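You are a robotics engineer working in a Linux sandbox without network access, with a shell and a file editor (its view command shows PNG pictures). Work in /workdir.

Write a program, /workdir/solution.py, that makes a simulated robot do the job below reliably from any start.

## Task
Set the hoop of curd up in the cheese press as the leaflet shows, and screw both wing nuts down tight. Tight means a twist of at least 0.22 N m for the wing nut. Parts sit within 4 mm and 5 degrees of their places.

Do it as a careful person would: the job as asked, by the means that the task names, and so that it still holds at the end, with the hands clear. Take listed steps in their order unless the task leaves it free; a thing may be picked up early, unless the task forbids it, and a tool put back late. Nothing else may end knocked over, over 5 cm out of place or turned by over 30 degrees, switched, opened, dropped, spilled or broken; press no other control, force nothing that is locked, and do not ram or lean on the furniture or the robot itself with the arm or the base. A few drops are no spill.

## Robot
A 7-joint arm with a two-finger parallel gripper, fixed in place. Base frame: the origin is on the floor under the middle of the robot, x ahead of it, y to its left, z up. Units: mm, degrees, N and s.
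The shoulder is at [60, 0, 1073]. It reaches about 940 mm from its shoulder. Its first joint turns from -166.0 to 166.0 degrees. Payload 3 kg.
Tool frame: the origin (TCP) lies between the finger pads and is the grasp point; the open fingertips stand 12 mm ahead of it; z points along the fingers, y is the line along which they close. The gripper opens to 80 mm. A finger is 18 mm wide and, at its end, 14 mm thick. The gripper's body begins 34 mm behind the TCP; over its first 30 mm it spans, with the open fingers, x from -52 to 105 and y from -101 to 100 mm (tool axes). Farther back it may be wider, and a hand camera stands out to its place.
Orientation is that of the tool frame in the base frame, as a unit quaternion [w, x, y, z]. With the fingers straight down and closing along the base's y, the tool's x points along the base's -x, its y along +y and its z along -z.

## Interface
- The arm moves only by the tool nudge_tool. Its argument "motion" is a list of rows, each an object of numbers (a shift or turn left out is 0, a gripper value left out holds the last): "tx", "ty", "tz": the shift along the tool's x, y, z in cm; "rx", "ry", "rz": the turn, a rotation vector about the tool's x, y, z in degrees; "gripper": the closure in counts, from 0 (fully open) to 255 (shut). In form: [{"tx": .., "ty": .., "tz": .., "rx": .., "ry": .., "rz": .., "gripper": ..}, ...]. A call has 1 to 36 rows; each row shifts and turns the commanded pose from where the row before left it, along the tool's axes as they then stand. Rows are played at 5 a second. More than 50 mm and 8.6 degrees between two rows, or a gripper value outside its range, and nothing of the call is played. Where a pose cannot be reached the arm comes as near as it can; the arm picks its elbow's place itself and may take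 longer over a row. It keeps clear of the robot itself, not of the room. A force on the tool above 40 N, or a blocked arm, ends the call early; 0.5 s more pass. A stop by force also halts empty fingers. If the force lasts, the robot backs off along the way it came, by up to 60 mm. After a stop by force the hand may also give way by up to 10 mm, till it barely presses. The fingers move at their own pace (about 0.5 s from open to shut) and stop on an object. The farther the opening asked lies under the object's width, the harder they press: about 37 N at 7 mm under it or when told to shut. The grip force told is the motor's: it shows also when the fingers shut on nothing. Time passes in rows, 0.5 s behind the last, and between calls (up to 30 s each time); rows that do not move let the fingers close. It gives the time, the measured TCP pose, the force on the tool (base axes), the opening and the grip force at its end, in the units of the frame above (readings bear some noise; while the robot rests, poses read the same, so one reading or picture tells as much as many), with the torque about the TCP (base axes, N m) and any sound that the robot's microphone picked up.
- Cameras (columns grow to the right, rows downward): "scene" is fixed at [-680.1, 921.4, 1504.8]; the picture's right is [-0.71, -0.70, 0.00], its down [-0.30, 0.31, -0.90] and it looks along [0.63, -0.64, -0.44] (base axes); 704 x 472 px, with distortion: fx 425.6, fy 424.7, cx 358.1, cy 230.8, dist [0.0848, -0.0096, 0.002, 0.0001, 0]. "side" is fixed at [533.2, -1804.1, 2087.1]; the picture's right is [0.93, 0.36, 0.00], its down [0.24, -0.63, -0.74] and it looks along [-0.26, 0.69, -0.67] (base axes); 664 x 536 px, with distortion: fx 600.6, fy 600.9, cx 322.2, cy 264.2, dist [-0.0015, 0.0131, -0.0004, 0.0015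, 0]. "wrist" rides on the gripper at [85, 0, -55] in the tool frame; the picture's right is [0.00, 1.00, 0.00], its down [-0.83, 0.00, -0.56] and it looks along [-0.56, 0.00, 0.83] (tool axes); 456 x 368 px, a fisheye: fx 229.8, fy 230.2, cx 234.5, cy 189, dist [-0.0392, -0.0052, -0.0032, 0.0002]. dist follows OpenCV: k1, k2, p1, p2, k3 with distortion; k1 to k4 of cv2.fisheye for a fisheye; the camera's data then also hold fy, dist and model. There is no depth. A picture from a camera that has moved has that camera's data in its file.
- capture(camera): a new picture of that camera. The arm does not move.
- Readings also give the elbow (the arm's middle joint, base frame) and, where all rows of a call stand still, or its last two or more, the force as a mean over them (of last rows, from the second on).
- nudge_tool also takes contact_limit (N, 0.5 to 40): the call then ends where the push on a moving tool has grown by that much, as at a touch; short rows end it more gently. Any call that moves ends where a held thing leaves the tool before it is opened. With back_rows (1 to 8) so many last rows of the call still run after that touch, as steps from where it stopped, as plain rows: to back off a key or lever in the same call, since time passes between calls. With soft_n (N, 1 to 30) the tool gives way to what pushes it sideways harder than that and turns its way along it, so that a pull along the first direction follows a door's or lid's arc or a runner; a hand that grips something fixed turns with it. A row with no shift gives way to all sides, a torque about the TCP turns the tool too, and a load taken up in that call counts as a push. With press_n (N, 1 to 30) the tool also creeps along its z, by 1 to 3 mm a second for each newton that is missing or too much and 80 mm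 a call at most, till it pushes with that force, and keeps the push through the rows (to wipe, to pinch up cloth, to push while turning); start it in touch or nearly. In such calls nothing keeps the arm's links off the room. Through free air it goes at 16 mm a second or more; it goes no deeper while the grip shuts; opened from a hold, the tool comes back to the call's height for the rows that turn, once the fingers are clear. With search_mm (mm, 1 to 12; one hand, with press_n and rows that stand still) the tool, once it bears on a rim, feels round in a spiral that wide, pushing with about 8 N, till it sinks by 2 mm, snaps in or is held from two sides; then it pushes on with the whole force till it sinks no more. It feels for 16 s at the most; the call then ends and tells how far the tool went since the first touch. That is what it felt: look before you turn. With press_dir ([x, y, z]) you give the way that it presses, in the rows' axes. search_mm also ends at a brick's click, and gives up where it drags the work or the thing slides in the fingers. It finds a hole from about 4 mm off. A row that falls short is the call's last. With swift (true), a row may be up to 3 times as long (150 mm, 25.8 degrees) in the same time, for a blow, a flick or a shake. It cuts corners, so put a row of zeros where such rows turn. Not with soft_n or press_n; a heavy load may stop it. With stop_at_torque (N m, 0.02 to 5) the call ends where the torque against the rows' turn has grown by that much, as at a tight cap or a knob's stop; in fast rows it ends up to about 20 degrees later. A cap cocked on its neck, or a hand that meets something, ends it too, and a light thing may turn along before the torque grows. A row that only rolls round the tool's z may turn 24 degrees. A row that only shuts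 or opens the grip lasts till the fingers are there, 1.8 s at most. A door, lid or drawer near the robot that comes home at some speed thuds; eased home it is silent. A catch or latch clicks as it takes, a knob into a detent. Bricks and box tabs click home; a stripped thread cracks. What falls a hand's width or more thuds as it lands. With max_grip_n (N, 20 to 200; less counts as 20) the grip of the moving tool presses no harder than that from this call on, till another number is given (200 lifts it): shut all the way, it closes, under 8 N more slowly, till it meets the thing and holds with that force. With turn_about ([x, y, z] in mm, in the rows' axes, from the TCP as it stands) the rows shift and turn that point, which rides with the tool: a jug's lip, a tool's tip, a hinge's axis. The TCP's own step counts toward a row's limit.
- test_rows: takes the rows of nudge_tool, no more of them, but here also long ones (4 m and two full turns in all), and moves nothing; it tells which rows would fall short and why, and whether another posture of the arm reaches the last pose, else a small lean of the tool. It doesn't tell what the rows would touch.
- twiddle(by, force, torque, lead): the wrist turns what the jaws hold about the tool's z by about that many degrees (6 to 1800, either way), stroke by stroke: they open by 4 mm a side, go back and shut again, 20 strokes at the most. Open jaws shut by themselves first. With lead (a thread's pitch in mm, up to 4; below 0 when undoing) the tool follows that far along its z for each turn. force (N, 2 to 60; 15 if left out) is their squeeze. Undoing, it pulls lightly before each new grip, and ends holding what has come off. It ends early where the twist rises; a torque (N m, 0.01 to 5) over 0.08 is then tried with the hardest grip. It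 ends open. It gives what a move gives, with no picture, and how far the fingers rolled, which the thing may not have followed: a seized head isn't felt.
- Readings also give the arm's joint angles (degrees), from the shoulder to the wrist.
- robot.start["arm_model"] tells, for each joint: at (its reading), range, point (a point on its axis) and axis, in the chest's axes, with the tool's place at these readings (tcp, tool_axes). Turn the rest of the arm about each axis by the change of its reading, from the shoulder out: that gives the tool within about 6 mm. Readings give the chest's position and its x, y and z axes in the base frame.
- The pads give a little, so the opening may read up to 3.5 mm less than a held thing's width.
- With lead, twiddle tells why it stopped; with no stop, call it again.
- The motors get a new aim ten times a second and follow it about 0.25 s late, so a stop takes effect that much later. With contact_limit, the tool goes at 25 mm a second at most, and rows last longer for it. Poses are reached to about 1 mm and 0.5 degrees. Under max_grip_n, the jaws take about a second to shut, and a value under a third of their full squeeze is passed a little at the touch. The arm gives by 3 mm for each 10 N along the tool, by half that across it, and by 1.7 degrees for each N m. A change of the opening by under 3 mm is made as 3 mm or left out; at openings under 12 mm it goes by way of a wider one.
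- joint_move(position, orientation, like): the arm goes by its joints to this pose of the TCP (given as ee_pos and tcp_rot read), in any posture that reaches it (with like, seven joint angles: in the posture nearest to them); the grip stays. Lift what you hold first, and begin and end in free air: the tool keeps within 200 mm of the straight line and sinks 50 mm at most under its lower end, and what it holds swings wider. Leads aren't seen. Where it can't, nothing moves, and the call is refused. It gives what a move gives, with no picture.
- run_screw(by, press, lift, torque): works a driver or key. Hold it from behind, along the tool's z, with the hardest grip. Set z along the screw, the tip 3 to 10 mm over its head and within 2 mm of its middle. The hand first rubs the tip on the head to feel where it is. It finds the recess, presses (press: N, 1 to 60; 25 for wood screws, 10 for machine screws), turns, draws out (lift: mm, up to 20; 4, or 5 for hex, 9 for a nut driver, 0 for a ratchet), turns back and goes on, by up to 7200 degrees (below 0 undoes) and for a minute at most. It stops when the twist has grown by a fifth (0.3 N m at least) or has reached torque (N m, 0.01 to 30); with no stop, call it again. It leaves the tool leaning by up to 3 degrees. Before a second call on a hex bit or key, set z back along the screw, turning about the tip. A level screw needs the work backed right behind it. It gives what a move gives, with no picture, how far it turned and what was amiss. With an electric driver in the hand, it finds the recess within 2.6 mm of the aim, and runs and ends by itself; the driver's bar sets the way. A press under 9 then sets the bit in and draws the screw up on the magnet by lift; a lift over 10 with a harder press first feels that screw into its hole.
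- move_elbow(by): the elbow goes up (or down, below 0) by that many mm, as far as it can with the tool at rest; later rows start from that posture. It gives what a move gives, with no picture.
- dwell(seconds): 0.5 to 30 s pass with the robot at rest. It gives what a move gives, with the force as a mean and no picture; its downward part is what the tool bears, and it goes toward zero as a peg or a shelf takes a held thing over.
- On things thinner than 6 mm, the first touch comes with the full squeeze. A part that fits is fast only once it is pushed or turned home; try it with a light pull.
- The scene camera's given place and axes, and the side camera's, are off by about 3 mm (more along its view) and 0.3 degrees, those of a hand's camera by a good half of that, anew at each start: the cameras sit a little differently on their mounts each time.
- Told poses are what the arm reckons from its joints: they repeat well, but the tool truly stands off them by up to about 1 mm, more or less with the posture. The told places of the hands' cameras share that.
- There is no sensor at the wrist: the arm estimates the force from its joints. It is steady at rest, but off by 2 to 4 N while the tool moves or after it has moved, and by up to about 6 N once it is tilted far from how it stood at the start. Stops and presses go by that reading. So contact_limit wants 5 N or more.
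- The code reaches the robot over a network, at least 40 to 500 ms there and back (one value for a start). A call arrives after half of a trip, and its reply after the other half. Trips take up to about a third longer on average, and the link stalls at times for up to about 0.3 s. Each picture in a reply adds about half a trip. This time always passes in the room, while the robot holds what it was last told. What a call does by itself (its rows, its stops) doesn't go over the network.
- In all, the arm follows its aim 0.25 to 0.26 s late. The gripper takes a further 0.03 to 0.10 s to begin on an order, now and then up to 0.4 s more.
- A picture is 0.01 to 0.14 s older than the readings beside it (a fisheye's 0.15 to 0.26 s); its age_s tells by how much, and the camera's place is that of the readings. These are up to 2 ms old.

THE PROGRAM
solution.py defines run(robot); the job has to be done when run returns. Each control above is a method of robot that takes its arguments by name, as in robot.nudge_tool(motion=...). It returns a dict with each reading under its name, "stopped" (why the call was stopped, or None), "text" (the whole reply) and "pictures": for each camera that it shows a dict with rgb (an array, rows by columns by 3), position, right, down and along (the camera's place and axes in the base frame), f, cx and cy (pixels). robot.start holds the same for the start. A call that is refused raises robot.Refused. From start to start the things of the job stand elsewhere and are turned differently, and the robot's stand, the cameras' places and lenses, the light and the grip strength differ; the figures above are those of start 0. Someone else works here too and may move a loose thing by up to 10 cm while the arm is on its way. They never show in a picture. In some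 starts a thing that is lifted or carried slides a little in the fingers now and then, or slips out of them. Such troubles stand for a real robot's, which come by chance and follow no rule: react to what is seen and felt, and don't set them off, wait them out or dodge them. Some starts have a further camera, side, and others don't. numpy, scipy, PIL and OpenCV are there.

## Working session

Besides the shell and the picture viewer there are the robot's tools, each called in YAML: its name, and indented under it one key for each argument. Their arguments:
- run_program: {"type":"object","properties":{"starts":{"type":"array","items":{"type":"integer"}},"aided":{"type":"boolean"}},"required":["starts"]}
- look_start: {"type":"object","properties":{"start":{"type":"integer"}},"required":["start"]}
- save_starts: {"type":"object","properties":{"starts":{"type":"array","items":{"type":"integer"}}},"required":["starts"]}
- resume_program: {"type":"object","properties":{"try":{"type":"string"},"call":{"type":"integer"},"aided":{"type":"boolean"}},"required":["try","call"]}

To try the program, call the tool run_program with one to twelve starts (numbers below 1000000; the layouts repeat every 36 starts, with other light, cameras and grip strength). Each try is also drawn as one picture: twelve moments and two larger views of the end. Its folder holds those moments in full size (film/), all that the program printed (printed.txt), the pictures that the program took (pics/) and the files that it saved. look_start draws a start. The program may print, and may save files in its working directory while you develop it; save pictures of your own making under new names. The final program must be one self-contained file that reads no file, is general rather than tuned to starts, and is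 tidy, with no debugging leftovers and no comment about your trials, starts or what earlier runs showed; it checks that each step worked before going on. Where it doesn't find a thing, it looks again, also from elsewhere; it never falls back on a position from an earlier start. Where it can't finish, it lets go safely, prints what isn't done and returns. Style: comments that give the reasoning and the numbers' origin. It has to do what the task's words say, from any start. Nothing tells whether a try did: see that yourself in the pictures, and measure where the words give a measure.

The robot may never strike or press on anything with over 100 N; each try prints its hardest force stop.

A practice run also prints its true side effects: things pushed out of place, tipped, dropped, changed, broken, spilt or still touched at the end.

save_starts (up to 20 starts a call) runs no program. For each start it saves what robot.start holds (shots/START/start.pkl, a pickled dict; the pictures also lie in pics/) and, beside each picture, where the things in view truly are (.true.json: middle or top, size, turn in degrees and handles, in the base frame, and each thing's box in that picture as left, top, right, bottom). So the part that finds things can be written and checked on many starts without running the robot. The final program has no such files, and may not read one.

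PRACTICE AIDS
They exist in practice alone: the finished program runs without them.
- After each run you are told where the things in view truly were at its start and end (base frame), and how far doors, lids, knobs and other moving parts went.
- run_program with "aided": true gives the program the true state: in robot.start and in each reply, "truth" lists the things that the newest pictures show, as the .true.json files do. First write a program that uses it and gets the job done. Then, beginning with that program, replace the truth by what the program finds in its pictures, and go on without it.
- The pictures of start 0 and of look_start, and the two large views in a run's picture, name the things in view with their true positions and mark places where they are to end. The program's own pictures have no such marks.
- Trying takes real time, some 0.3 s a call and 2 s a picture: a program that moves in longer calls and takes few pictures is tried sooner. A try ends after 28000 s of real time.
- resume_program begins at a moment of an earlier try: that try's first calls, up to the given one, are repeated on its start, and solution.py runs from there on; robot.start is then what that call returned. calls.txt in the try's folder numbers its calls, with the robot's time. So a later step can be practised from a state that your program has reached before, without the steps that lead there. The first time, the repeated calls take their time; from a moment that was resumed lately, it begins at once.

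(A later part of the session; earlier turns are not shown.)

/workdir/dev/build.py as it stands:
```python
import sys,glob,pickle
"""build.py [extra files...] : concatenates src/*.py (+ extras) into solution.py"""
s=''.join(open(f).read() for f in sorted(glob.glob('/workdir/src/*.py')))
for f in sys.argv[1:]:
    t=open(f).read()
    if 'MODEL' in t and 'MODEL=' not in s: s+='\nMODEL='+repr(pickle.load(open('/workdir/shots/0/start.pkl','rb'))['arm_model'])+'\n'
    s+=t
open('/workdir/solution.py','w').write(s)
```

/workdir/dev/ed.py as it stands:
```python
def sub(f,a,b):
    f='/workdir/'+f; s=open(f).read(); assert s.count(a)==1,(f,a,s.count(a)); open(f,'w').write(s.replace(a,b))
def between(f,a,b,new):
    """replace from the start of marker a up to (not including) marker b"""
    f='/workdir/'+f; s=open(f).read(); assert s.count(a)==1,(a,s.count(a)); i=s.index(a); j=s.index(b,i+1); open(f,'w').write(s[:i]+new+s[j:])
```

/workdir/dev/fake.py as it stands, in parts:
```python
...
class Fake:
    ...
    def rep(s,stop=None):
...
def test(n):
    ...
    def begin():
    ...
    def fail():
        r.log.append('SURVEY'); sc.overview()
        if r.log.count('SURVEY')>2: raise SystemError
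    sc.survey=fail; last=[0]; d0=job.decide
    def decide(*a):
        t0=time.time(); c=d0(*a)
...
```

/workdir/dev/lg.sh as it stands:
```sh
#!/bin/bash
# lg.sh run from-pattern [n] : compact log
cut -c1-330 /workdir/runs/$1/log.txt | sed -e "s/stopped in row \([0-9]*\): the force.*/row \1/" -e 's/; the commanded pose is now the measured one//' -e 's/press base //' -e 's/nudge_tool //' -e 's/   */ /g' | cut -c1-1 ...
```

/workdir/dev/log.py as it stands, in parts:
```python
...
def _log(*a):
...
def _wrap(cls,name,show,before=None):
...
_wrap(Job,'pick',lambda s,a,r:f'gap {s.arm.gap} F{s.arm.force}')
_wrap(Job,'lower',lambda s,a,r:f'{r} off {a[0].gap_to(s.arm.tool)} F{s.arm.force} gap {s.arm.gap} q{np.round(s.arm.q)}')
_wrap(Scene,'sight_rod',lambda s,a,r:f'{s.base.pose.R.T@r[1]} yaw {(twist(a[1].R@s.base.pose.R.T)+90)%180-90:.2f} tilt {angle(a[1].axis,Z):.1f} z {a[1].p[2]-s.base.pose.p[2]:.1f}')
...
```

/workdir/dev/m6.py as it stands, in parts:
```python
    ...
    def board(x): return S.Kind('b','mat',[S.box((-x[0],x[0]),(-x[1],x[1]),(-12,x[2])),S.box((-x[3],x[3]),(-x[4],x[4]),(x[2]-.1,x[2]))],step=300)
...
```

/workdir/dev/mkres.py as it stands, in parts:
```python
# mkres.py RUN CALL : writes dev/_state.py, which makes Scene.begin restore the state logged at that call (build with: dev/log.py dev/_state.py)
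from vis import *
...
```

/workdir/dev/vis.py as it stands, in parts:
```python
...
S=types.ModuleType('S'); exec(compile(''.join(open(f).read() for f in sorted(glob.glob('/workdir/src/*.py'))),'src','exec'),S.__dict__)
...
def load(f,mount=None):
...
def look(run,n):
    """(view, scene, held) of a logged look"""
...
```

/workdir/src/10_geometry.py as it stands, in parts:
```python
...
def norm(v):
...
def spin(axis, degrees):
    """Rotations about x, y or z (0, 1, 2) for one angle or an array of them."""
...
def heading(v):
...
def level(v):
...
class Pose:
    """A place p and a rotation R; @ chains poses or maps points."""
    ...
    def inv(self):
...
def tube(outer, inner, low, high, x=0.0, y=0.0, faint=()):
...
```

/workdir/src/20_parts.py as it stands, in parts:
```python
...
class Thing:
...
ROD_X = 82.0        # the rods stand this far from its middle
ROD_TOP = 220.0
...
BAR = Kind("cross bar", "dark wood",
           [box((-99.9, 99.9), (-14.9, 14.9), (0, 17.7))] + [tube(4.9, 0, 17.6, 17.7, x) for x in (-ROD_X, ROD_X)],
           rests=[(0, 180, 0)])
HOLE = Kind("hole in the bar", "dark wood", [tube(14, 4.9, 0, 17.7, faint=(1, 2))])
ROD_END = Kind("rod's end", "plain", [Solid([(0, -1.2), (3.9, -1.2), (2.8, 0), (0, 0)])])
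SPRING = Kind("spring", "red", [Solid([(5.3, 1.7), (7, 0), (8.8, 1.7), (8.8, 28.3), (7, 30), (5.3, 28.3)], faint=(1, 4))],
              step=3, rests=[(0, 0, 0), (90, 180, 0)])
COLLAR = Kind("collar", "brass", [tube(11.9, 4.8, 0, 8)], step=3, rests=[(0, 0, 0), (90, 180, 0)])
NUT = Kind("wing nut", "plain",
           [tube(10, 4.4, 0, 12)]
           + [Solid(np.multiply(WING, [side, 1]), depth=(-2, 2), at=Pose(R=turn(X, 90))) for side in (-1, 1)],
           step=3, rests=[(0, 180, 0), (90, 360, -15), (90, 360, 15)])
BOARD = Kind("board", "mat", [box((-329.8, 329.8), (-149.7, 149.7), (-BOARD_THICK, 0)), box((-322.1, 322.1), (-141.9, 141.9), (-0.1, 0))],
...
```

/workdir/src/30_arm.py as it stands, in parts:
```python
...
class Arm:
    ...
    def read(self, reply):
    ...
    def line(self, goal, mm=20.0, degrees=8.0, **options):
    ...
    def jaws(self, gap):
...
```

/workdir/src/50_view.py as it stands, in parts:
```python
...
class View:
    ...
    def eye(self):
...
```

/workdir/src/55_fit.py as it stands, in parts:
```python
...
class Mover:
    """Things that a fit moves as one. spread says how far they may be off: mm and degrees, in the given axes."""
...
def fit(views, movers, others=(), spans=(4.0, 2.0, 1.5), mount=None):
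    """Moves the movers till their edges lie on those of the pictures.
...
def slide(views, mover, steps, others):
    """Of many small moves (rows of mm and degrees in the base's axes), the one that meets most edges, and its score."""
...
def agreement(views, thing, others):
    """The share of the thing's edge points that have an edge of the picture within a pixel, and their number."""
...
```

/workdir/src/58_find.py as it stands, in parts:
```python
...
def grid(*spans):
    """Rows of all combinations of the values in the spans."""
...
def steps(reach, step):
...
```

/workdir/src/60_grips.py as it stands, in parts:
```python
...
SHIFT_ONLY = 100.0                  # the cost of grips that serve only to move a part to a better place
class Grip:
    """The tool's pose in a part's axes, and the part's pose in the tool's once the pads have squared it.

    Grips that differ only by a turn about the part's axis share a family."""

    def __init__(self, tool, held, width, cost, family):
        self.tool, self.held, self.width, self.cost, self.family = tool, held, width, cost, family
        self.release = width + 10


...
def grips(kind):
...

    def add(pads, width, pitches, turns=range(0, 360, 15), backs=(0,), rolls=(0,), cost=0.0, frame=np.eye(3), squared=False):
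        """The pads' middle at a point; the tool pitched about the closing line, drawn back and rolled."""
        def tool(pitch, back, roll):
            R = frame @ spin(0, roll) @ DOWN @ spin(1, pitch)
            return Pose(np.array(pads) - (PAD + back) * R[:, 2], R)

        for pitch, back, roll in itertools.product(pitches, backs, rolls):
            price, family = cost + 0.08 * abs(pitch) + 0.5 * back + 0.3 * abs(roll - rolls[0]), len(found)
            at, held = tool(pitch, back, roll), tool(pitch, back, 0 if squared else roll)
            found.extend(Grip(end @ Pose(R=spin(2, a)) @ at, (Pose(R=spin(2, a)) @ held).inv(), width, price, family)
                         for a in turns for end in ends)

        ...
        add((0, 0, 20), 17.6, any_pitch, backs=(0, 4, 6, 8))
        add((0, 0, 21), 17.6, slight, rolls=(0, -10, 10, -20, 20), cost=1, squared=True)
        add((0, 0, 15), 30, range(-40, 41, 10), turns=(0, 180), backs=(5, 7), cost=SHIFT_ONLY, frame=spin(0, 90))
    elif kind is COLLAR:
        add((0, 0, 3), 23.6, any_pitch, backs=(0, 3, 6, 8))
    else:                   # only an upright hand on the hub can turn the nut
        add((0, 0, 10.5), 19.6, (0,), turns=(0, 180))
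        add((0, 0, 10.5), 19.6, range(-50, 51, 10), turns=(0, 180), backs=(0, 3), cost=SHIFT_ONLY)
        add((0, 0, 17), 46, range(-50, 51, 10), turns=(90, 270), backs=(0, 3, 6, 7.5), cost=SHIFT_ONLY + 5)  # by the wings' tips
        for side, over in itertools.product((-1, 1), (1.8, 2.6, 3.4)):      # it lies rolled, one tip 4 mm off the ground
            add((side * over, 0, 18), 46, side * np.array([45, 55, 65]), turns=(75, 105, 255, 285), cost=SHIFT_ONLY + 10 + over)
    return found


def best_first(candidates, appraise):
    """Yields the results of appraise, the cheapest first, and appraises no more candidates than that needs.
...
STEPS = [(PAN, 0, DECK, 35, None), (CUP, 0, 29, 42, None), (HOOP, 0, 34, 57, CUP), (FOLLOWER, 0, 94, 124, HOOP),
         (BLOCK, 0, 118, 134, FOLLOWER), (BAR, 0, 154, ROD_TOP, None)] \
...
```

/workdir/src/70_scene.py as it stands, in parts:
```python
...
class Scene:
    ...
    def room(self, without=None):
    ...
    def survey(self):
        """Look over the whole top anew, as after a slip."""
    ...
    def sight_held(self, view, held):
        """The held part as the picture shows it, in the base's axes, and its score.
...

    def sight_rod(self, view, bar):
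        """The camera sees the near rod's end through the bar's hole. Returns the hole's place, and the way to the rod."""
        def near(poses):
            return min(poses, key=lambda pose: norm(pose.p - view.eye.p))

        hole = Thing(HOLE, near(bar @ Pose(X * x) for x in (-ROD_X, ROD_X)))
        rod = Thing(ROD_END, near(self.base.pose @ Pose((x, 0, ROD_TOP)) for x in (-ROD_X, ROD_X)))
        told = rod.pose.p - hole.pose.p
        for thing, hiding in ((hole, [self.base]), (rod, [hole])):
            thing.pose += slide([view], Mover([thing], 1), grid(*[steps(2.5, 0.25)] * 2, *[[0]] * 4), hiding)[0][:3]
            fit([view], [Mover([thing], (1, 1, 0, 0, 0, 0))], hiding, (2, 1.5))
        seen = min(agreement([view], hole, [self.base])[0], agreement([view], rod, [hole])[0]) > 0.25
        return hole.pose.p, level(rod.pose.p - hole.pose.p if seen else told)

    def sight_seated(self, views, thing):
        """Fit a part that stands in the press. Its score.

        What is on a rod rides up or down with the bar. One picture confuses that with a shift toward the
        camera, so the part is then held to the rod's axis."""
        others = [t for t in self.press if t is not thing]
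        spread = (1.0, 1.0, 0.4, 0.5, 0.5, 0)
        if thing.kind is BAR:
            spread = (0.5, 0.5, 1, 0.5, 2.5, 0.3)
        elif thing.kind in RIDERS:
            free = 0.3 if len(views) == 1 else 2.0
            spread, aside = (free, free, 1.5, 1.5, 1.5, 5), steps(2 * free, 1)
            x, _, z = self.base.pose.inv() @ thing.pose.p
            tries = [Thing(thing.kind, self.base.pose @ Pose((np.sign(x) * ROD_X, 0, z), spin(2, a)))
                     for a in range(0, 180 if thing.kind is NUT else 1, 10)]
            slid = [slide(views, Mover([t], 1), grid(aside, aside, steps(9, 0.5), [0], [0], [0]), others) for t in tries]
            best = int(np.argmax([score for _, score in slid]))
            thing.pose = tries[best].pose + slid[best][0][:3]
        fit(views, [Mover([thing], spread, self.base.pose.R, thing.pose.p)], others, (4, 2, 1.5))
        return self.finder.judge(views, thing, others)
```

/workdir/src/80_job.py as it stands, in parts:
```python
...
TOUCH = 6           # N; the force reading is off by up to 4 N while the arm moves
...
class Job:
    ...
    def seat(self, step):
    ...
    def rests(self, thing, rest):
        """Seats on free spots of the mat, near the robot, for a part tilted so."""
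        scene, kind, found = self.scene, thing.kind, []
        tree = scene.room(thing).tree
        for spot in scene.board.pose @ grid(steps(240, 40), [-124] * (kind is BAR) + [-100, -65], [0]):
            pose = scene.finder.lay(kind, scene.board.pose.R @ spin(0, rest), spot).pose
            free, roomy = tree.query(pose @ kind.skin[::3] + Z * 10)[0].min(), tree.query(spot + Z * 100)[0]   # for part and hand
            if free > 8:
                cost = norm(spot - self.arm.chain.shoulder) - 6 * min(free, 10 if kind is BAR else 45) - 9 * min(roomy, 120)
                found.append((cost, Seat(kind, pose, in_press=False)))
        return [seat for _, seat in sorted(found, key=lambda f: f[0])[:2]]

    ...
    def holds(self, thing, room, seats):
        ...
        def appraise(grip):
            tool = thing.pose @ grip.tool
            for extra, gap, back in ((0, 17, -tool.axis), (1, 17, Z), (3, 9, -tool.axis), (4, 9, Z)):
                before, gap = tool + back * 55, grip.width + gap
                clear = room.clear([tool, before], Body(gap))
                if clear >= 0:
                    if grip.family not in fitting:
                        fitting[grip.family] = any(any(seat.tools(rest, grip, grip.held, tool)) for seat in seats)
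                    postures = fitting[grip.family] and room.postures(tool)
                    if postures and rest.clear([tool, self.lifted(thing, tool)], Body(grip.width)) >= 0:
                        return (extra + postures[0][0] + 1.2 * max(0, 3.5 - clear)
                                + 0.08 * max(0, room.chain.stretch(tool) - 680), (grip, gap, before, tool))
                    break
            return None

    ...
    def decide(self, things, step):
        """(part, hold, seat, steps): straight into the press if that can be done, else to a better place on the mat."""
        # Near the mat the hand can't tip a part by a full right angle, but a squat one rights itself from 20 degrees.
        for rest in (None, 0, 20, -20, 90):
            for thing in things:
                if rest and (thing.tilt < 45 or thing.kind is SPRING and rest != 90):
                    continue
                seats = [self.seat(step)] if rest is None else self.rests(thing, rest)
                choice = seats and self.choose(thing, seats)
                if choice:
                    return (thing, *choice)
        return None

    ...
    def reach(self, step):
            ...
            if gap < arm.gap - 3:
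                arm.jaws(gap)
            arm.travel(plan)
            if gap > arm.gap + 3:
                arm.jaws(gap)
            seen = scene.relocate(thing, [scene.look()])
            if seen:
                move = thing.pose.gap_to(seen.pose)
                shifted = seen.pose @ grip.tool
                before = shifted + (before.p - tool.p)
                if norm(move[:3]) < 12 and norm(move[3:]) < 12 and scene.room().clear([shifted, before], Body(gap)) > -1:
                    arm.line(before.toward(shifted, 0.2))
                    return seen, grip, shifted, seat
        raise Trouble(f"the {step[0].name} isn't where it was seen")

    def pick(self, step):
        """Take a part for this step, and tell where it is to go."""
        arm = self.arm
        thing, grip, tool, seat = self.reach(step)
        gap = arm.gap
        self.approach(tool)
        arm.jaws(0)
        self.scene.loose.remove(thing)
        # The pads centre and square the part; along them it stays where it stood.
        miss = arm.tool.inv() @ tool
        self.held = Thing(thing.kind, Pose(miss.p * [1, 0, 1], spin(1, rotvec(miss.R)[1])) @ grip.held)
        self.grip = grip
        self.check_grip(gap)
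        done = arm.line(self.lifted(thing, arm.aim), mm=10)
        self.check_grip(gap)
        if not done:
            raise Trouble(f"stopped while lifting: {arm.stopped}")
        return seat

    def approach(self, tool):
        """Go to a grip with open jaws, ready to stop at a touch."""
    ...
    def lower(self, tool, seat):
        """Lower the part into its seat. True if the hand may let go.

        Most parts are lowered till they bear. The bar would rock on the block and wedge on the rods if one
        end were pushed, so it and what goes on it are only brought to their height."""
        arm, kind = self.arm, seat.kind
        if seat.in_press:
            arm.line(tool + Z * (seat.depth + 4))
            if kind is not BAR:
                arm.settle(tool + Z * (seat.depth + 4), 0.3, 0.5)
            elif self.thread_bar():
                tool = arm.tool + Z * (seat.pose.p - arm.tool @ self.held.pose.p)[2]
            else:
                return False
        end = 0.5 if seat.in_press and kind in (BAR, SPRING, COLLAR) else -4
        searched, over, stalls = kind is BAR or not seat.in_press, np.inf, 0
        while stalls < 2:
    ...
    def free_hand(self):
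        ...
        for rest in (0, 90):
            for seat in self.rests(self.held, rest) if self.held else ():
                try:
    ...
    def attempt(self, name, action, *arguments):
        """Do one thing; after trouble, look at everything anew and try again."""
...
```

```bash
cd /workdir/dev; export OMP_NUM_THREADS=1 OPENBLAS_NUM_THREADS=1; python3 - <<'E'
from ed import *
between('src/70_scene.py','    def sight_rod(self, view, bar):','    def sight_seated(','''    def sight_rod(self, view, bar):
        """The camera sees the near rod's end in the bar's hole. Returns the hole's place, and the way to the rod."""
        def near(poses):
            return min(poses, key=lambda pose: norm(pose.p - view.eye.p))

        hole = Thing(HOLE, near(bar @ Pose(X * x) for x in (-ROD_X, ROD_X)))
        told = near(self.base.pose @ Pose((x, 0, ROD_TOP)) for x in (-ROD_X, ROD_X))
        rod = Thing(ROD_END, told)
        rod.pose += slide([view], Mover([rod], 1), grid(*[steps(3.5, 0.25)] * 2, *[[0]] * 4), [hole])[0][:3]
        fit([view], [Mover([rod], (1, 1, 0, 0, 0, 0))], [hole], (2, 1.5))
        seen = agreement([view], rod, [hole])[0] > 0.25
        return hole.pose.p, level((rod.pose if seen else told).p - hole.pose.p)

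''')
sub('src/20_parts.py','[tube(14, 4.9, 0, 17.7, faint=(1, 2))]','[tube(14, 4.9, 0, 17.7)]')
E
cat > t17.py <<'E'
from vis import *
for run in sys.argv[1:]:
  L=open(f'/workdir/runs/{run}/log.txt').read().split('\n'); out=[]
  for n in [int(l[1:5]) for l in L if 'sight_rod' in l][:40]:
    v,sc,held=look(run,n); bar,score=sc.sight_held(v,held); ags=[]; A=S.agreement; S.agreement=lambda *a:(ags.append(A(*a)),ags[-1])[1]
    h,off=sc.sight_rod(v,bar.pose); S.agreement=A; o=sc.base.pose.R.T@off
    out.append(f"{o[0]:.1f},{o[1]:.1f}/{ags[-1][0]*100:.0f}")
  print(run,' '.join(out))
E
python3 t17.py 027_start{78,92,103,105,74,83,93,96}
```

```text
027_start78 -0.9,-0.6/47 1.1,-0.5/57 0.1,-0.5/51 -0.7,0.0/48 0.2,0.3/52 0.1,-0.1/57 -0.4,0.9/52 0.5,-0.3/55 -0.1,-1.0/55 0.2,-1.0/58 0.0,-1.0/60 -0.1,-0.9/52 0.5,-1.0/59 0.6,-1.0/62 0.4,-1.0/61 0.1,-1.0/56 0.5,-1.0/59 0.4,-1.0/61 0.3,-1.0/57 0.4,-1.0/60 0.4,-1.0/59 0.5,-1.0/58 -0.2,-2.3/51 0.7,-0.2/58 -0.6,0.4/50 -0.3,0.3/51 0.5,0.0/56 -0.5,0.2/55 0.4,-0.5/57 -0.1,-1.0/54 0.5,-1.0/62 0.4,-1.1/57 0.5,-0.9/60 0.5,-1.0/60 0.5,-1.0/59 0.4,-1.0/61 0.4,-1.0/61 0.3,-0.9/58 0.5,-1.0/59 0.4,-1.0/58
027_start92 -1.0,0.7/59 0.7,0.3/49 0.8,0.3/49 -1.0,-0.7/66 -0.0,-0.2/59 -0.3,0.5/57 1.0,1.0/60 0.9,0.2/57 1.2,0.3/58 1.1,1.0/61 0.2,1.1/57 0.4,0.8/56 1.6,0.4/60 0.5,0.6/59 1.3,0.3/59 1.2,1.0/59 1.2,1.0/63 0.9,0.8/64
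027_start103 -1.2,2.1/62 0.5,0.9/44 0.4,-0.0/50 -0.5,-0.4/61 -0.3,1.0/56
027_start105 -0.1,-0.2/49 -0.3,0.2/55
027_start74 -0.2,0.8/63 -0.2,0.9/55 -0.2,0.9/55 0.6,0.4/60 -0.4,-0.2/62 0.5,0.1/58 0.2,0.3/57 0.1,0.2/56 -0.4,0.9/54 -0.4,0.0/55
027_start83 -0.8,-0.1/45 -0.3,-0.4/45 -0.6,-0.7/48 0.9,1.1/61 -0.6,-0.1/48 -0.1,0.0/59
027_start93 -0.3,-0.2/50 -0.3,-0.2/53 0.3,0.2/59
027_start96 -0.2,0.9/63 -0.2,1.0/58 0.1,-0.3/57 0.0,0.2/59 -0.0,0.3/60 0.2,0.8/60 1.0,1.0/64
```

```bash
cd /workdir; dev/lg.sh 027_start105 '\[ 28[0-9] ' 40 | grep -v "^ [a-z]" | head -24; grep -n "298 " runs/027_start105/log.txt | cut -c1-400; sed -n 292,300p runs/027_start105/calls.txt | cut -c1-260
```

```text
[ 285 534.8] lower True off [0.2 0.2 0.8 0.3 0.1 0. ] F[-1.5 1. 1.2] gap 22.6 q[ 35. 19. 5. 110. -2. 51. -93.] 
[ 290 541.2] sight_press True tilt0.0/0 err[ 1.4 -0.7 0.1] dyaw-0.1 
[ 290 541.2] sight_seated score 0.53 collar tilt0.6/0 err[ 1.5 -0.4 0.2] in press [ 82.2 -0.1 201.1] 
[ 290 541.2] put_in ==== done collar 
[ 290 541.2] decide collar tilt0 at[149.7 -35.4 16.1] lean0 pitch0 cost0.0 gap41 press=True steps1 
[ 294 548.5] relocate collar tilt0.0/0 err[ 2. -0.6 -0.2] moved 1.4 
[ 298 556.0] {} STOP row 1
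[ 299 558.0] pick gap 23.1 F[-0.5 -0.2 -1.8] 
[ 302 562.8] sight_held score 0.53 collar tilt0.3/0 err[ 1.6 -0.9 0.2] slid [ 0. -0.6 -0. -0. -0.2 -0. ] 
[ 302 562.8] sight_press True tilt0.0/0 err[ 1.1 0.2 -0.2] dyaw0.1 
[ 309 572.8] {'contact_limit': 6} STOP row 5
[ 310 582.1] {'press_n': 3, 'search_mm': 4} STOP stopped in row 2: it sank and bears again, or is held from two sides F [-1.0, -2.0, 0.9] T [0.09, -0.1, -0.09] gap 23.1 q
[ 311 583.7] lower True off [ 0.7 -0.3 -0.2 -0.1 -0.2 -0. ] F[ 0.2 -1. -1.8] gap 23.1 q[ 28. 25. -2. 101. 1. 54. -95.] 
[ 316 590.1] sight_press True tilt0.0/0 err[ 1.8 -1.3 -0.3] dyaw0.3 
[ 316 590.1] sight_seated score 0.31 collar tilt1.0/4 err[ 0.8 -1. 0.8] in press [-81.8 0.2 197.1] 
[ 316 590.1] put_in ==== done collar 
[ 316 590.1] decide wing nut tilt0 at[276. -16.7 11.5] lean0 pitch0 cost0.0 gap37 press=True steps1 
[ 320 596.9] relocate wing nut tilt0.0/0 err[ 0.4 0.5 -0.7] dyaw-0.0 moved 0.2 
[ 324 605.3] pick gap 19.2 F[ 0.3 1.2 -2.7] 
[ 327 611.6] sight_held score 0.64 wing nut tilt0.5/0 err[ 1.1 0.2 -1.6] dyaw-0.1 slid [ 0.1 -0.6 0.9 -0.1 0. 0.2] 
[ 327 611.6] sight_press True tilt0.0/0 err[ 0.9 -0. -0.1] dyaw0.4 
[ 334 621.8] {'contact_limit': 6} STOP row 5
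[ 334 621.8] lower True off [ 0.7 -0.1 -0.9 -0.1 0.1 -0. ] F[-1.1 1.5 0.9] gap 19.2 q[ 42. 17. -2. 109. 1. 54. -65.] 
[ 335 626.8] start_thread T[-0.01, -0.26, -0.02] F[-3.5 5.1 -2.1] q7 93.3 held [-0.2 -0.6 15. ] 
131:[ 298  556.0]    nudge_tool {} STOP stopped in row 1: the force on the tool passed its limit at 40 N (the readings are from after the stop); the commanded pose is now the measured one F [-1.4, -0.3, -0.4] T [0.06, -0.22, 0.01] gap 23.1 q [  20.   39.   -3.  111.    4.   30. -120.]
292 547.0 s nudge_tool
293 548.5 s dwell
294 549.0 s capture
295 550.6 s nudge_tool
296 553.5 s nudge_tool
297 554.8 s nudge_tool
298 556.0 s nudge_tool
299 558.0 s nudge_tool
300 561.3 s nudge_tool
```

```bash
cd /workdir; dev/lg.sh 027_start83 'done cross bar' 200 | grep -v "^ [a-z]" | grep -E "sight_seated|TROUBLE|STOP|lower|done|decide" | cut -c1-150 | head -48
```

```text
[ 218 300.7] put_in ==== done cross bar cpu1.7
[ 218 300.7] decide spring tilt0 at[152.1 132.3 15.2] lean40 pitch40 cost6.2 gap35 press=True steps1 cpu3.4
[ 231 327.7] lower True off [-0.5 0.9 -0. -0.1 0.1 -0.2] F[ 0.8 0.1 -0.3] gap 17.0 q[ 53. 25. -17. 108. 64. 50. 69.] 
[ 236 332.4] sight_seated score 0.46 spring tilt1.4/1 err[1.5 0.2 7.3] in press [ 82.4 -0.3 178.4] 
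[ 236 332.4] put_in ==== done spring cpu3.9
[ 236 332.4] decide spring tilt0 at[362.3 117.9 3. ] lean40 pitch40 cost3.2 gap35 press=True steps1 
[ 256 366.8] lower True off [ 0.2 0.1 1.1 0. -0.1 0.1] F[-1.3 0.3 -1.5] gap 17.4 q[ 25. 25. 2. 113. -72. 8. -100.] 
[ 261 371.5] sight_seated score 0.57 spring tilt0.7/0 err[1.1 0.1 0.3] in press [-82.1 -0. 172.5] 
[ 261 371.5] put_in ==== done spring cpu1.5
[ 261 371.5] decide collar tilt0 at[150.1 -35.1 15.9] lean0 pitch0 cost0.0 gap41 press=True steps1 
[ 280 397.0] lower True off [ 0. 0.5 0.2 -0. 0.1 0. ] F[-0.1 -0.6 -0.1] gap 22.9 q[ 28. 28. 20. 97. -12. 56. -83.] 
[ 285 401.7] sight_seated score 0.53 collar tilt0.5/1 err[ 0.4 -0.9 -0.1] in press [ 82.1 -0.2 201.4] 
[ 285 401.7] put_in ==== done collar 
[ 285 401.7] decide collar tilt0 at[205.1 -35.2 15.8] lean0 pitch0 cost0.0 gap41 press=True steps1 
[ 303 425.5] lower True off [-0. 0.3 0.9 -0.4 -0. -0. ] F[ 1.4 -0.4 -0.4] gap 22.9 q[ 20. 31. 14. 92. -9. 58. -98.] 
[ 308 430.1] sight_seated score 0.48 collar tilt0.8/0 err[-0.9 -0.8 -1.8] in press [-82.2 0.1 200.6] 
[ 308 430.1] put_in ==== done collar 
[ 308 430.1] decide wing nut tilt0 at[210.1 85.5 11.8] lean10 pitch10 cost102.3 gap37 press=False steps3 
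[ 310 437.1] joint_move {} STOP None F [-0.9, 0.8, -0.8] T [-0.02, 0.07, -0.13] gap 34.0 q [-66. 41. 99. 124. -43. 71. 3.]
[ 321 456.9] {'contact_limit': 6} STOP row 11
[ 321 456.9] lower True off [ 0.7 -0.2 0.3 -0.1 0.4 -0. ] F[ 0.1 0. -0.5] gap 18.9 q[ 4. 51. 49. 120. -76. 36. 62.] 
[ 324 460.3] decide wing nut tilt0 at[-199.4 -64.7 11.7] lean0 pitch0 cost0.0 gap37 press=True steps3 
[ 326 466.5] joint_move {} STOP None F [0.1, 0.6, -1.0] T [0.07, -0.14, -0.05] gap 28.9 q [ 46. -10. 3. 134. 1. 56. 4.]
[ 344 488.4] {'contact_limit': 6} STOP row 5
[ 344 488.4] lower True off [ 0.7 -0.2 0.1 -0. 0.1 -0. ] F[0.4 0.8 0.5] gap 18.9 q[ 36. 26. 10. 97. -5. 58. -57.] 
[ 350 498.1] sight_seated score 0.69 wing nut tilt1.7/0 err[ 1.6 0.1 -2.3] dyaw-0.3 in press [ 82.3 0.2 214.6] 
[ 350 498.1] put_in ==== done wing nut cpu3.0
[ 356 504.4] sight_seated score 0.49 wing nut tilt1.0/0 err[-0. -0.5 0.1] dyaw-0.0 in press [ 83.2 0.6 216.8] 
[ 389 584.2] sight_seated score 0.50 wing nut tilt0.5/0 err[ 1.1 1.2 -0.4] dyaw0.3 in press [ 82. -0.9 209.9] 
[ 389 584.2] decide wing nut tilt41 at[338.9 -87.3 10.1] lean18 pitch30 cost107.4 gap63 press=False steps1 cpu1.7
[ 393 592.4] decide wing nut tilt90 at[355.7 -82.1 -1.9] lean25 pitch65 cost118.6 gap63 press=False steps1 
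[ 405 611.0] decide wing nut tilt90 at[355.5 -82.3 -2.7] lean25 pitch65 cost118.6 gap63 press=False steps1 
[ 411 623.4] {'contact_limit': 6} STOP row 10
[ 414 627.2] pick TROUBLE the wing nut isn't in the fingers
[ 414 627.2] put_in TROUBLE the wing nut isn't in the fingers
[ 427 644.2] decide None 
[ 437 669.7] joint_move {} STOP None F [1.0, 0.4, -1.7] T [0.0, 0.13, -0.2] gap 79.9 q [ -63. 52. 101. 122. -52. 79. -174.]
[ 453 695.6] decide None 
[ 463 718.2] joint_move {} STOP None F [-0.8, -0.3, -0.5] T [0.02, 0.03, -0.1] gap 79.9 q [ 10. -8. 21. 132. 4. 56. -197.]
[ 479 742.1] decide None 
[ 485 762.3] joint_move {} STOP None F [-0.7, 0.1, -1.0] T [0.1, 0.02, -0.07] gap 79.5 q [ 13. -3. 9. 127. 1. 56. 6.]
[ 486 766.0] {} STOP row 14
[ 486 766.0] pick TROUBLE stopped on the way: row 14
[ 486 766.0] put_in TROUBLE stopped on the way: row 14
[ 487 768.2] pick TROUBLE the wing nut isn't in sight
[ 487 768.2] put_in TROUBLE the wing nut isn't in sight
[ 500 785.8] decide None 
[ 516 813.2] decide None 
```

```bash
cd /workdir/dev; export OMP_NUM_THREADS=1 OPENBLAS_NUM_THREADS=1; python3 - <<'E'
from ed import *
between('src/60_grips.py','        add((0, 0, 17), 46, range(-50, 51, 10)','    return found\n\n\ndef best_first','''        add((0, 0, 17), 46, range(-50, 51, 10), turns=(90, 270), backs=(0, 3, 6, 7.5), cost=SHIFT_ONLY + 5)  # by the wings' tips
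        # Lying, it has a tip on the ground, and only fingers that stand square on that catch it.
        for pitch, back, price in ((90, 0, 0), (80, 1.5, 3), (125, 5, 0), (115, 6.5, 3)):
            add((0, 0, 17.5), 46, (-pitch, pitch), turns=(75, 90, 105, 255, 270, 285), backs=(back,), cost=SHIFT_ONLY + price)
''')
sub('src/60_grips.py','''        add((0, 0, 17), 46, range(-50, 51, 10), turns=(90, 270), backs=(0, 3, 6, 7.5), cost=SHIFT_ONLY + 5)  # by the wings' tips''','''        add((0, 0, 17), 46, range(-30, 31, 10), turns=(90, 270), backs=(0, 3), cost=SHIFT_ONLY + 5)     # by the wings' tips''')
sub('src/20_parts.py','rests=[(0, 180, 0), (90, 360, -15), (90, 360, 15)])','rests=[(0, 180, 0), (90, 360, -15), (90, 360, 15), (125, 360, 0)])')
sub('src/80_job.py','''        scene, kind, found = self.scene, thing.kind, []
        tree = scene.room(thing).tree
''','''        scene, kind, found = self.scene, thing.kind, []
        tree = scene.room(thing).tree
        roll = heading(thing.pose.R[2, 1::-1]) if 45 < thing.tilt < 170 else 0      # a lying part keeps its upper side up
''')
sub('src/80_job.py','scene.board.pose.R @ spin(0, rest), spot).pose','scene.board.pose.R @ spin(0, rest) @ spin(2, roll), spot).pose')
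sub('src/80_job.py','''but a squat one rights itself from 20 degrees.
        for rest in (None, 0, 20, -20, 90):
            for thing in things:
                if rest and (thing.tilt < 45 or thing.kind is SPRING and rest != 90):
                    continue
''','''but a squat one rights itself: the nut
        # from up to 49 degrees, the block from 45.
        for rest in (None, 0, 20, 35, 90):
            for thing in things:
                if rest and (thing.tilt < 45 or thing.kind is SPRING and rest != 90):
                    continue
''')
sub('src/80_job.py','''        self.approach(tool)
        arm.jaws(0)
        self.scene.loose.remove(thing)''','''        self.approach(tool)
        if thing.kind is NUT and thing.tilt > 45:       # right down to the ground
            arm.line(arm.aim + Z * -5, mm=1, contact_limit=TOUCH)
        arm.jaws(0)
        self.scene.loose.remove(thing)''')
sub('src/80_job.py','''            for seat in self.rests(self.held, rest) if self.held else ():''','''            for seat in self.rests(Thing(self.held.kind, arm.tool @ self.held.pose), rest) if self.held else ():''')
sub('dev/log.py',"_wrap(Job,'lower',","_wrap(Job,'check_grip',lambda s,a,r:None,lambda s,a:_log('gap',s.arm.gap,'tool z',s.arm.tool.p[2]) if a and s.held.kind is NUT else None)\n_wrap(Job,'lower',")
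E
python3 fake.py 21 11 24 33 47 57 60 69
```

```text
wing nut: no way to bring the wing nut to its placeTraceback (most recent call last):
  File "/workdir/dev/fake.py", line 61, in <module>
    for n in sys.argv[1:]: test(int(n))
                           ~~~~^^^^^^^^
  File "/workdir/dev/fake.py", line 57, in test
    try: job.work(); job.stand_clear()
         ~~~~~~~~^^
  File "src", line 2043, in work
  File "src", line 2025, in attempt
  File "src", line 2036, in do_step
  File "src", line 1875, in put_in
  File "src", line 1670, in pick
  File "src", line 1639, in reach
  File "src", line 1381, in wanted
TypeError: 'NoneType' object is not iterable
```

```bash
cd /workdir/dev; export OMP_NUM_THREADS=1 OPENBLAS_NUM_THREADS=1; python3 - <<'E'
from ed import *
sub('src/60_grips.py','''    Grips that differ only by a turn about the part's axis share a family."""

    def __init__(self, tool, held, width, cost, family):
        self.tool, self.held, self.width, self.cost, self.family = tool, held, width, cost, family
        self.release = width + 10
''','''    Grips that differ only by a turn about the part's axis share a family. Where the fingertips are to
    stand on the ground, the last few mm (felt) are gone by touch."""

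    def __init__(self, tool, held, width, cost, family, felt):
        self.tool, self.held, self.width, self.cost, self.family, self.felt = tool, held, width, cost, family, felt
        self.release = width + 10

    def on(self, thing):
        return thing.pose @ self.tool + Z * self.felt
''')
sub('src/60_grips.py','''cost=0.0, frame=np.eye(3), squared=False):''','''cost=0.0, frame=np.eye(3),
            squared=False, felt=0.0):''')
sub('src/60_grips.py','width, price, family)\n','width, price, family, felt)\n')
between('src/60_grips.py','        for pitch, back, price in ((90','    return found\n\n\ndef best_first','''        for pitch, back, price in ((90, -2, 0), (80, -0.5, 3), (125, 3, 0), (115, 4.5, 3)):
            add((0, 0, 17.5), 46, (-pitch, pitch), turns=(75, 90, 105, 255, 270, 285), backs=(back,), cost=SHIFT_ONLY + price,
                felt=3)
''')
sub('src/80_job.py','''            tool = thing.pose @ grip.tool
            for extra''','''            tool = grip.on(thing)
            for extra''')
sub('src/80_job.py','shifted = seen.pose @ grip.tool','shifted = grip.on(seen)')
sub('src/80_job.py','''        if thing.kind is NUT and thing.tilt > 45:       # right down to the ground
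            arm.line(arm.aim + Z * -5, mm=1, contact_limit=TOUCH)
''','''        if grip.felt:
            arm.line(arm.aim + Z * -(grip.felt + 3), mm=1, contact_limit=TOUCH)
''')
sub('src/80_job.py','miss = arm.tool.inv() @ tool\n','miss = arm.tool.inv() @ thing.pose @ grip.tool\n')
sub('dev/fake.py',"            s.tq=0\n","            s.tq=0\n            if k.get('contact_limit') and (s.T@(0,0,12))[2]<740.5: return s.rep('contact')\n")
sub('dev/fake.py',"        if r.log.count('SURVEY')>2: raise SystemError\n","        if r.log.count('SURVEY')>2: raise SystemError\n        return []\n")
E
python3 fake.py 21 11 24 33 47 57 60 69
```

```text
21 ok sim551 cpu7 bar>MAT:0/0 bar:14/14 nut_L>MAT:0/90 INSP3 nut_L>MAT:0/90
11 ok sim600 cpu16 bar>MAT:0/0 bar:14/14 spri:40/40[8s] spri:30/30 nut>MAT:10/10 JM JM nut_L>MAT:0/90 INSP3 nut_L>MAT:0/90
24 ok sim568 cpu7 JM bar>MAT:0/0 bar:14/14 spri:20/20 nut_L>MAT:0/90 INSP3 nut_L>MAT:0/90 JM
33 ok sim600 cpu20 bloc_L>MAT:33/120 INSP3 bloc_L>MAT:33/120 bloc_L:50/40 INSP3 bloc_L:50/40 bar>MAT:0/0 bar:14/14 spri:30/30[4s] nut>MAT:30/30[6s]
47 ok sim599 cpu12 bar>MAT:0/0 bar:14/14 spri:40/40[3s] spri:40/40 JM nut>MAT:10/10 JM JM nut_L>MAT:0/90 INSP3 nut_L>MAT:0/90
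57 ok sim559 cpu8 bar>MAT:0/0 bar:14/14 nut_L>MAT:0/90 INSP3 nut_L>MAT:0/90
60 ok sim553 cpu6 JM bar>MAT:0/0 bar:14/14 spri:20/20 nut_L>MAT:0/90 INSP3 nut_L>MAT:0/90
69 ok sim618 cpu20 bloc_L>MAT:25/110 INSP3 bloc_L>MAT:25/110 bloc_L:52/40 INSP3 bloc_L:52/40 bar>MAT:0/0 bar:14/14 spri:40/40 JM coll:0/0[3s] nut>MAT:30/30[6s] JM
```

```bash
cd /workdir/dev; export OMP_NUM_THREADS=1 OPENBLAS_NUM_THREADS=1; ls ../runs/027_start96/S*; python3 mkres.py 027_start96 334; cat > x_nut.py <<'E'

def _work(self):
    self.scene.begin()
    self.attempt("nut", self.put_in, STEPS[11])
Job.work=_work
E
cd ..; python3 dev/build.py dev/log.py dev/_state.py dev/x_nut.py
```

```text
../runs/027_start96/S0012.pkl
../runs/027_start96/S0031.pkl
../runs/027_start96/S0055.pkl
../runs/027_start96/S0079.pkl
../runs/027_start96/S0098.pkl
../runs/027_start96/S0116.pkl
../runs/027_start96/S0182.pkl
../runs/027_start96/S0205.pkl
../runs/027_start96/S0228.pkl
../runs/027_start96/S0247.pkl
../runs/027_start96/S0270.pkl
../runs/027_start96/S0334.pkl
../runs/027_start96/S0368.pkl
../runs/027_start96/S0393.pkl
../runs/027_start96/S0420.pkl
../runs/027_start96/S0445.pkl
../runs/027_start96/S0470.pkl
```

resume_program:
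  try: "027_start96"
  call: 334
  aided: true

```text
start 96: the program ran to its end; ended at 643 s after 66 calls; force stops 0; side effects: none; picture: runs/028_start96/film.png
truly, at the start (base frame, mm): press base middle [660.0, -125.0, 862.0], turned -90.0 degrees; drip pan middle [695.0, 55.0, 760.0], turned -90.0 degrees; drain cup middle [555.0, 35.0, 766.0], turned -90.0 degrees; cheese hoop middle [573.0, 182.0, 797.0], turned -168.0 degrees; follower disc middle [739.0, -424.0, 772.0], turned 57.0 degrees; pusher block middle [614.0, -425.0, 770.0], turned 173.0 degrees; cross bar middle [520.0, -165.0, 761.0], turned -90.0 degrees; press spring middle [475.0, -356.0, 767.0], turned -119.0 degrees; brass collar middle [585.0, -275.0, 768.0], turned -90.0 degrees; press spring middle [748.0, -335.0, 767.0], turned -36.0 degrees; brass collar middle [585.0, -330.0, 768.0], turned -90.0 degrees; wing nut middle [520.0, -325.0, 764.0], turned -90.0 degrees; wing nut middle [555.0, -475.0, 750.0], turned 7.0 degrees
truly, at the end (base frame, mm): press base middle [660.0, -125.0, 862.0], turned -90.0 degrees; drip pan middle [659.0, -124.0, 785.0], turned 17.0 degrees; drain cup middle [659.0, -125.0, 795.0], turned -91.0 degrees; cheese hoop middle [660.0, -125.0, 831.0], turned -167.0 degrees; follower disc middle [659.0, -125.0, 866.0], turned 27.0 degrees; pusher block middle [659.0, -125.0, 888.0], turned 175.0 degrees; cross bar middle [659.0, -124.0, 915.0], turned -90.0 degrees; press spring middle [660.0, -207.0, 939.0], turned -119.0 degrees; brass collar middle [659.0, -43.0, 958.0], turned -88.0 degrees; press spring middle [659.0, -44.0, 939.0], turned -19.0 degrees; brass collar middle [660.0, -207.0, 958.0], turned -75.0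 degrees; wing nut middle [659.0, -43.0, 974.0], turned 90.0 degrees; wing nut middle [660.0, -207.0, 980.0], turned -116.0 degrees; parts board middle [620.0, -125.0, 755.0], turned -90.0 degrees
nut: the wing nut isn't in the fingers
```

```bash
cd /workdir; dev/lg.sh 028_start96 'decide' 70 | grep -v "^ [a-df-r]" | cut -c1-165; ls runs/028_start96 | head -40
```

```text
[ 0 0.0] decide wing nut tilt88 at[350.6 -65.4 -2.1] lean2 pitch90 cost106.2 gap63 press=False steps1 
[ 12 548.2] relocate wing nut tilt88.3/90 err[ 0.2 -0.3 0. ] moved 1.8 
[ 12 548.2] decide wing nut tilt88 at[349.3 -64.2 -1.7] lean2 pitch90 cost106.2 gap63 press=False steps1 
[ 16 558.5] relocate wing nut tilt89.4/90 err[ 0.5 0.6 -0.1] moved 1.0 
[ 21 567.1] {'contact_limit': 6} STOP row 7
[ 22 568.8] gap 45.0 tool z 752.9
[ 23 570.5] gap 45.0 tool z 792.5
[ 23 570.5] pick gap 45.0 F[ 2.5 0. -3.6] cpu3.3
[ 26 578.8] sight_held score 0.65 wing nut tilt35.0/35 err[-0.9 1.4 0.4] dyaw-0.1 slid [-0. 0.6 -0.5 -0.1 -0.1 0.2] 
[ 27 582.4] {'contact_limit': 6} STOP row 11
[ 28 584.1] check_grip TROUBLE the wing nut isn't in the fingers
[ 28 584.1] lower TROUBLE the wing nut isn't in the fingers
[ 28 584.1] put_in TROUBLE the wing nut isn't in the fingers
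[ 41 602.4] sight_press True tilt0.0/0 err[ 2.5 -1.6 -0.4] dyaw-0.2 
[ 41 602.4] survey 
 wing nut tilt0.0/0 err[ 0.6 -1.4 -0.9] dyaw-0.6 
[ 41 602.4] decide wing nut tilt0 at[-205.7 -66.9 11.3] lean0 pitch0 cost0.0 gap37 press=True steps1 
[ 45 610.6] relocate wing nut tilt0.0/0 err[-0.5 -0.3 -0.8] dyaw-0.4 moved 1.6 
[ 48 615.8] gap 19.2 tool z 766.7
[ 49 617.5] gap 19.2 tool z 806.9
[ 49 617.5] pick gap 19.2 F[ 1.6 -1.4 -1.2] 
[ 52 623.4] sight_held score 0.59 wing nut tilt0.1/0 err[ 0.5 0.8 -0.7] dyaw-1.4 slid [-0. -0.1 0.4 0.2 -0.1 -0.3] 
[ 52 623.4] sight_press True tilt0.0/0 err[-0.3 -0.4 -0.3] dyaw-0.2 
[ 59 631.2] {'contact_limit': 6} STOP row 5
[ 59 631.2] lower True off [-0.1 0.7 -0.5 -0. -0.1 0.1] F[ 3.2 1.2 -0.2] gap 19.2 q[-37. 21. 20. 105. -8. 56. -28.] 
[ 60 635.2] start_thread T[-0.11, 0.35, 0.08] F[3.3 3. 3.4] q7 97.3 held [-0.5 -0.1 15.5] 
[ 65 640.9] sight_press True tilt0.0/0 err[-2. -0.2 -0.3] dyaw-0.4 
[ 65 640.9] sight_seated score 0.61 wing nut tilt0.8/0 err[-1.9 -0.4 -1.1] dyaw-0.4 in press [-82.2 -0.5 215.5] 
[ 65 640.9] put_in ==== done wing nut 
[ 66 643.4] END cpu 6.813686996
L0004.pkl
L0008.pkl
L0012.pkl
L0016.pkl
L0026.pkl
L0033.pkl
L0037.pkl
L0041.pkl
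L0045.pkl
L0052.pkl
L0065.pkl
S0000.pkl
S0041.pkl
calls.txt
film
film.png
log.txt
pics
printed.txt
solution.py
```

```bash
cd /workdir/dev; export OMP_NUM_THREADS=1 OPENBLAS_NUM_THREADS=1; python3 - <<'E'
from ed import *
sub('src/80_job.py','''        end pushed, so it and what goes on it are only brought to their height."""''' if False else '''end were pushed, so it and what goes on it are only brought to their height."""''','''end were pushed, so it and what goes on it are only brought to their height. So is a nut that
        goes on the mat: a push would lever its wings' tips out of the pads."""''')
sub('src/80_job.py','end = 0.5 if seat.in_press and kind in (BAR, SPRING, COLLAR) else -4','end = 0.5 if kind in ((BAR, SPRING, COLLAR) if seat.in_press else (NUT,)) else -4')
E
ls ../runs/027_start83/S0[34]* ../runs/027_start93/S0[34]*; python3 - <<'E'
from vis import *
for run in ('027_start83','027_start93','027_start96'):
    last=None
    for f in sorted(glob.glob(f'/workdir/runs/{run}/L0[345]*.pkl')):
        d=pickle.load(open(f,'rb')); s=[(x['centre'],x['tilt']) for x in d['truth'] or [] if x['name']=='wing nut' and x['centre'][2]<800]
        if s and s!=last: print(run,f[-8:-4],s); last=s
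E
```

```text
../runs/027_start83/S0308.pkl
../runs/027_start83/S0389.pkl
../runs/027_start83/S0427.pkl
../runs/027_start83/S0487.pkl
../runs/027_start93/S0340.pkl
../runs/027_start93/S0374.pkl
../runs/027_start93/S0388.pkl
../runs/027_start93/S0406.pkl
../runs/027_start93/S0449.pkl
../runs/027_start93/S0491.pkl
027_start83 0308 [([771.0, 298.0, 764.0], 0), ([755.0, 76.0, 750.0], 90)]
027_start83 0320 [([374.0, 480.0, 789.0], 0), ([755.0, 76.0, 750.0], 90)]
027_start83 0330 [([373.0, 480.0, 764.0], 0), ([755.0, 76.0, 750.0], 90)]
027_start83 0337 [([755.0, 76.0, 750.0], 90)]
027_start83 0419 [([760.0, 79.0, 748.0], 125)]
027_start93 0300 [([652.0, 42.0, 750.0], 90)]
027_start93 0366 [([650.0, 57.0, 750.0], 90)]
027_start96 0300 [([555.0, -475.0, 750.0], 90)]
027_start96 0360 [([545.0, -471.0, 748.0], 125)]
```

```bash
cd /workdir/dev; export OMP_NUM_THREADS=1 OPENBLAS_NUM_THREADS=1; python3 mkres.py 027_start96 368; cat > x_nut.py <<'E'

def _work(self):
    self.scene.begin(); self.scene.survey()
    self.attempt("nut", self.put_in, STEPS[11])
Job.work=_work
E
cd ..; python3 dev/build.py dev/log.py dev/_state.py dev/x_nut.py
```

```text
(no output)
```

resume_program:
  try: "027_start96"
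  call: 368
  aided: true

```text
start 96: the program ran to its end; ended at 852 s after 154 calls; force stops 0; side effects: none; picture: runs/029_start96/film.png
truly, at the start (base frame, mm): press base middle [660.0, -125.0, 862.0], turned -90.0 degrees; drip pan middle [695.0, 55.0, 760.0], turned -90.0 degrees; drain cup middle [555.0, 35.0, 766.0], turned -90.0 degrees; cheese hoop middle [573.0, 182.0, 797.0], turned -168.0 degrees; follower disc middle [739.0, -424.0, 772.0], turned 57.0 degrees; pusher block middle [614.0, -425.0, 770.0], turned 173.0 degrees; cross bar middle [520.0, -165.0, 761.0], turned -90.0 degrees; press spring middle [475.0, -356.0, 767.0], turned -119.0 degrees; brass collar middle [585.0, -275.0, 768.0], turned -90.0 degrees; press spring middle [748.0, -335.0, 767.0], turned -36.0 degrees; brass collar middle [585.0, -330.0, 768.0], turned -90.0 degrees; wing nut middle [520.0, -325.0, 764.0], turned -90.0 degrees; wing nut middle [555.0, -475.0, 750.0], turned 7.0 degrees
truly, at the end (base frame, mm): press base middle [660.0, -125.0, 862.0], turned -90.0 degrees; drip pan middle [659.0, -123.0, 785.0], turned 17.0 degrees; drain cup middle [660.0, -125.0, 795.0], turned -91.0 degrees; cheese hoop middle [660.0, -125.0, 831.0], turned -167.0 degrees; follower disc middle [660.0, -125.0, 866.0], turned 27.0 degrees; pusher block middle [660.0, -125.0, 888.0], turned 174.0 degrees; cross bar middle [660.0, -124.0, 915.0], turned -90.0 degrees; press spring middle [660.0, -207.0, 939.0], turned -119.0 degrees; press spring middle [659.0, -44.0, 939.0], turned -19.0 degrees; brass collar middle [660.0, -207.0, 958.0], turned -75.0 degrees; wing nut middle [660.0, -43.0, 974.0], turned 90.0 degrees; wing nut middle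 [545.0, -471.0, 748.0], turned -37.0 degrees; parts board middle [620.0, -125.0, 755.0], turned -90.0 degrees
nut: no way to grip the wing nut
nut: no way to grip the wing nut
nut: no way to grip the wing nut
nut: no way to grip the wing nut
nut: no way to grip the wing nut
nut: no way to grip the wing nut
Stopped: no way to grip the wing nut. Not done: wing nut, tightening the nuts.
```

```bash
cd /workdir; dev/lg.sh $(ls runs | tail -1) '.' 70 | grep -v "^ [a-df-r]" | cut -c1-150
```

```text
[ 11 597.8] sight_press True tilt0.0/0 err[ 1.8 -1.3 -0.5] dyaw-0.1 
[ 11 597.8] survey 
 wing nut tilt122.9/125 err[-1.1 0.3 3. ] cpu3.2
[ 11 597.8] decide None 
[ 23 619.6] relocate wing nut tilt125.1/125 err[-0.4 0.5 0.6] moved 2.5 
[ 23 619.6] decide None 
[ 23 619.6] pick TROUBLE no way to grip the wing nut
[ 23 619.6] put_in TROUBLE no way to grip the wing nut
[ 36 638.5] sight_press True tilt0.0/0 err[ 2.5 -1.8 -0.3] dyaw-0.1 
[ 36 638.5] survey 
 wing nut tilt121.0/125 err[-1.5 -0.3 3.7] cpu3.4
[ 36 638.5] decide None 
[ 48 660.2] relocate wing nut tilt125.9/125 err[-0.3 0.5 0.6] moved 3.4 
[ 48 660.2] decide None 
[ 48 660.2] pick TROUBLE no way to grip the wing nut
[ 48 660.2] put_in TROUBLE no way to grip the wing nut
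[ 61 679.8] sight_press True tilt0.0/0 err[ 2.6 -1.2 -0.3] dyaw-0.3 
[ 61 679.8] survey 
 wing nut tilt121.4/125 err[-2.4 1. 4.2] cpu3.3
[ 61 679.8] decide None 
[ 71 705.4] joint_move {} STOP None F [0.3, 0.1, -2.0] T [-0.03, 0.01, -0.02] gap 79.9 q [-28. -10. -3. 134. -1. 56. 99.]
[ 75 709.9] relocate wing nut tilt124.8/125 err[-0.5 0.3 0.5] moved 4.2 cpu3.7
[ 75 709.9] decide None 
[ 75 709.9] pick TROUBLE no way to grip the wing nut
[ 75 709.9] put_in TROUBLE no way to grip the wing nut
[ 88 732.3] sight_press True tilt0.0/0 err[ 2.4 -1.8 -0.3] dyaw-0.2 
[ 88 732.3] survey 
 wing nut tilt122.4/125 err[-1.1 0.7 3.8] cpu3.3
[ 88 732.3] decide None 
[ 100 755.3] relocate wing nut tilt125.5/125 err[-0.5 0.6 0.6] moved 3.3 
[ 100 755.3] decide None 
[ 100 755.3] pick TROUBLE no way to grip the wing nut
[ 100 755.3] put_in TROUBLE no way to grip the wing nut
[ 113 775.2] sight_press True tilt0.0/0 err[ 2.5 -1.7 -0.2] dyaw-0.2 
[ 113 775.2] survey 
 wing nut tilt123.2/125 err[-1. 1. 3.4] cpu3.4
[ 113 775.2] decide None 
[ 125 797.1] relocate wing nut tilt126.0/125 err[-0.4 0.5 0.7] moved 2.8 
[ 125 797.1] decide None 
[ 125 797.1] pick TROUBLE no way to grip the wing nut
[ 125 797.1] put_in TROUBLE no way to grip the wing nut
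[ 138 816.9] sight_press True tilt0.0/0 err[ 1.4 -1.7 -0.6] dyaw0.1 
[ 138 816.9] survey 
 wing nut tilt122.9/125 err[-1.6 0.5 3.7] cpu3.2
[ 138 816.9] decide None 
[ 148 838.2] joint_move {} STOP None F [1.1, 0.9, 1.6] T [-0.11, 0.11, -0.01] gap 80.0 q [-35. -10. 4. 134. 1. 56. 101.]
[ 152 842.7] relocate wing nut tilt125.0/125 err[-0.4 0.4 0.7] moved 3.2 cpu4.2
[ 152 842.7] decide None 
[ 152 842.7] pick TROUBLE no way to grip the wing nut
[ 152 842.7] put_in TROUBLE no way to grip the wing nut
[ 154 852.1] END cpu 33.56875405
```

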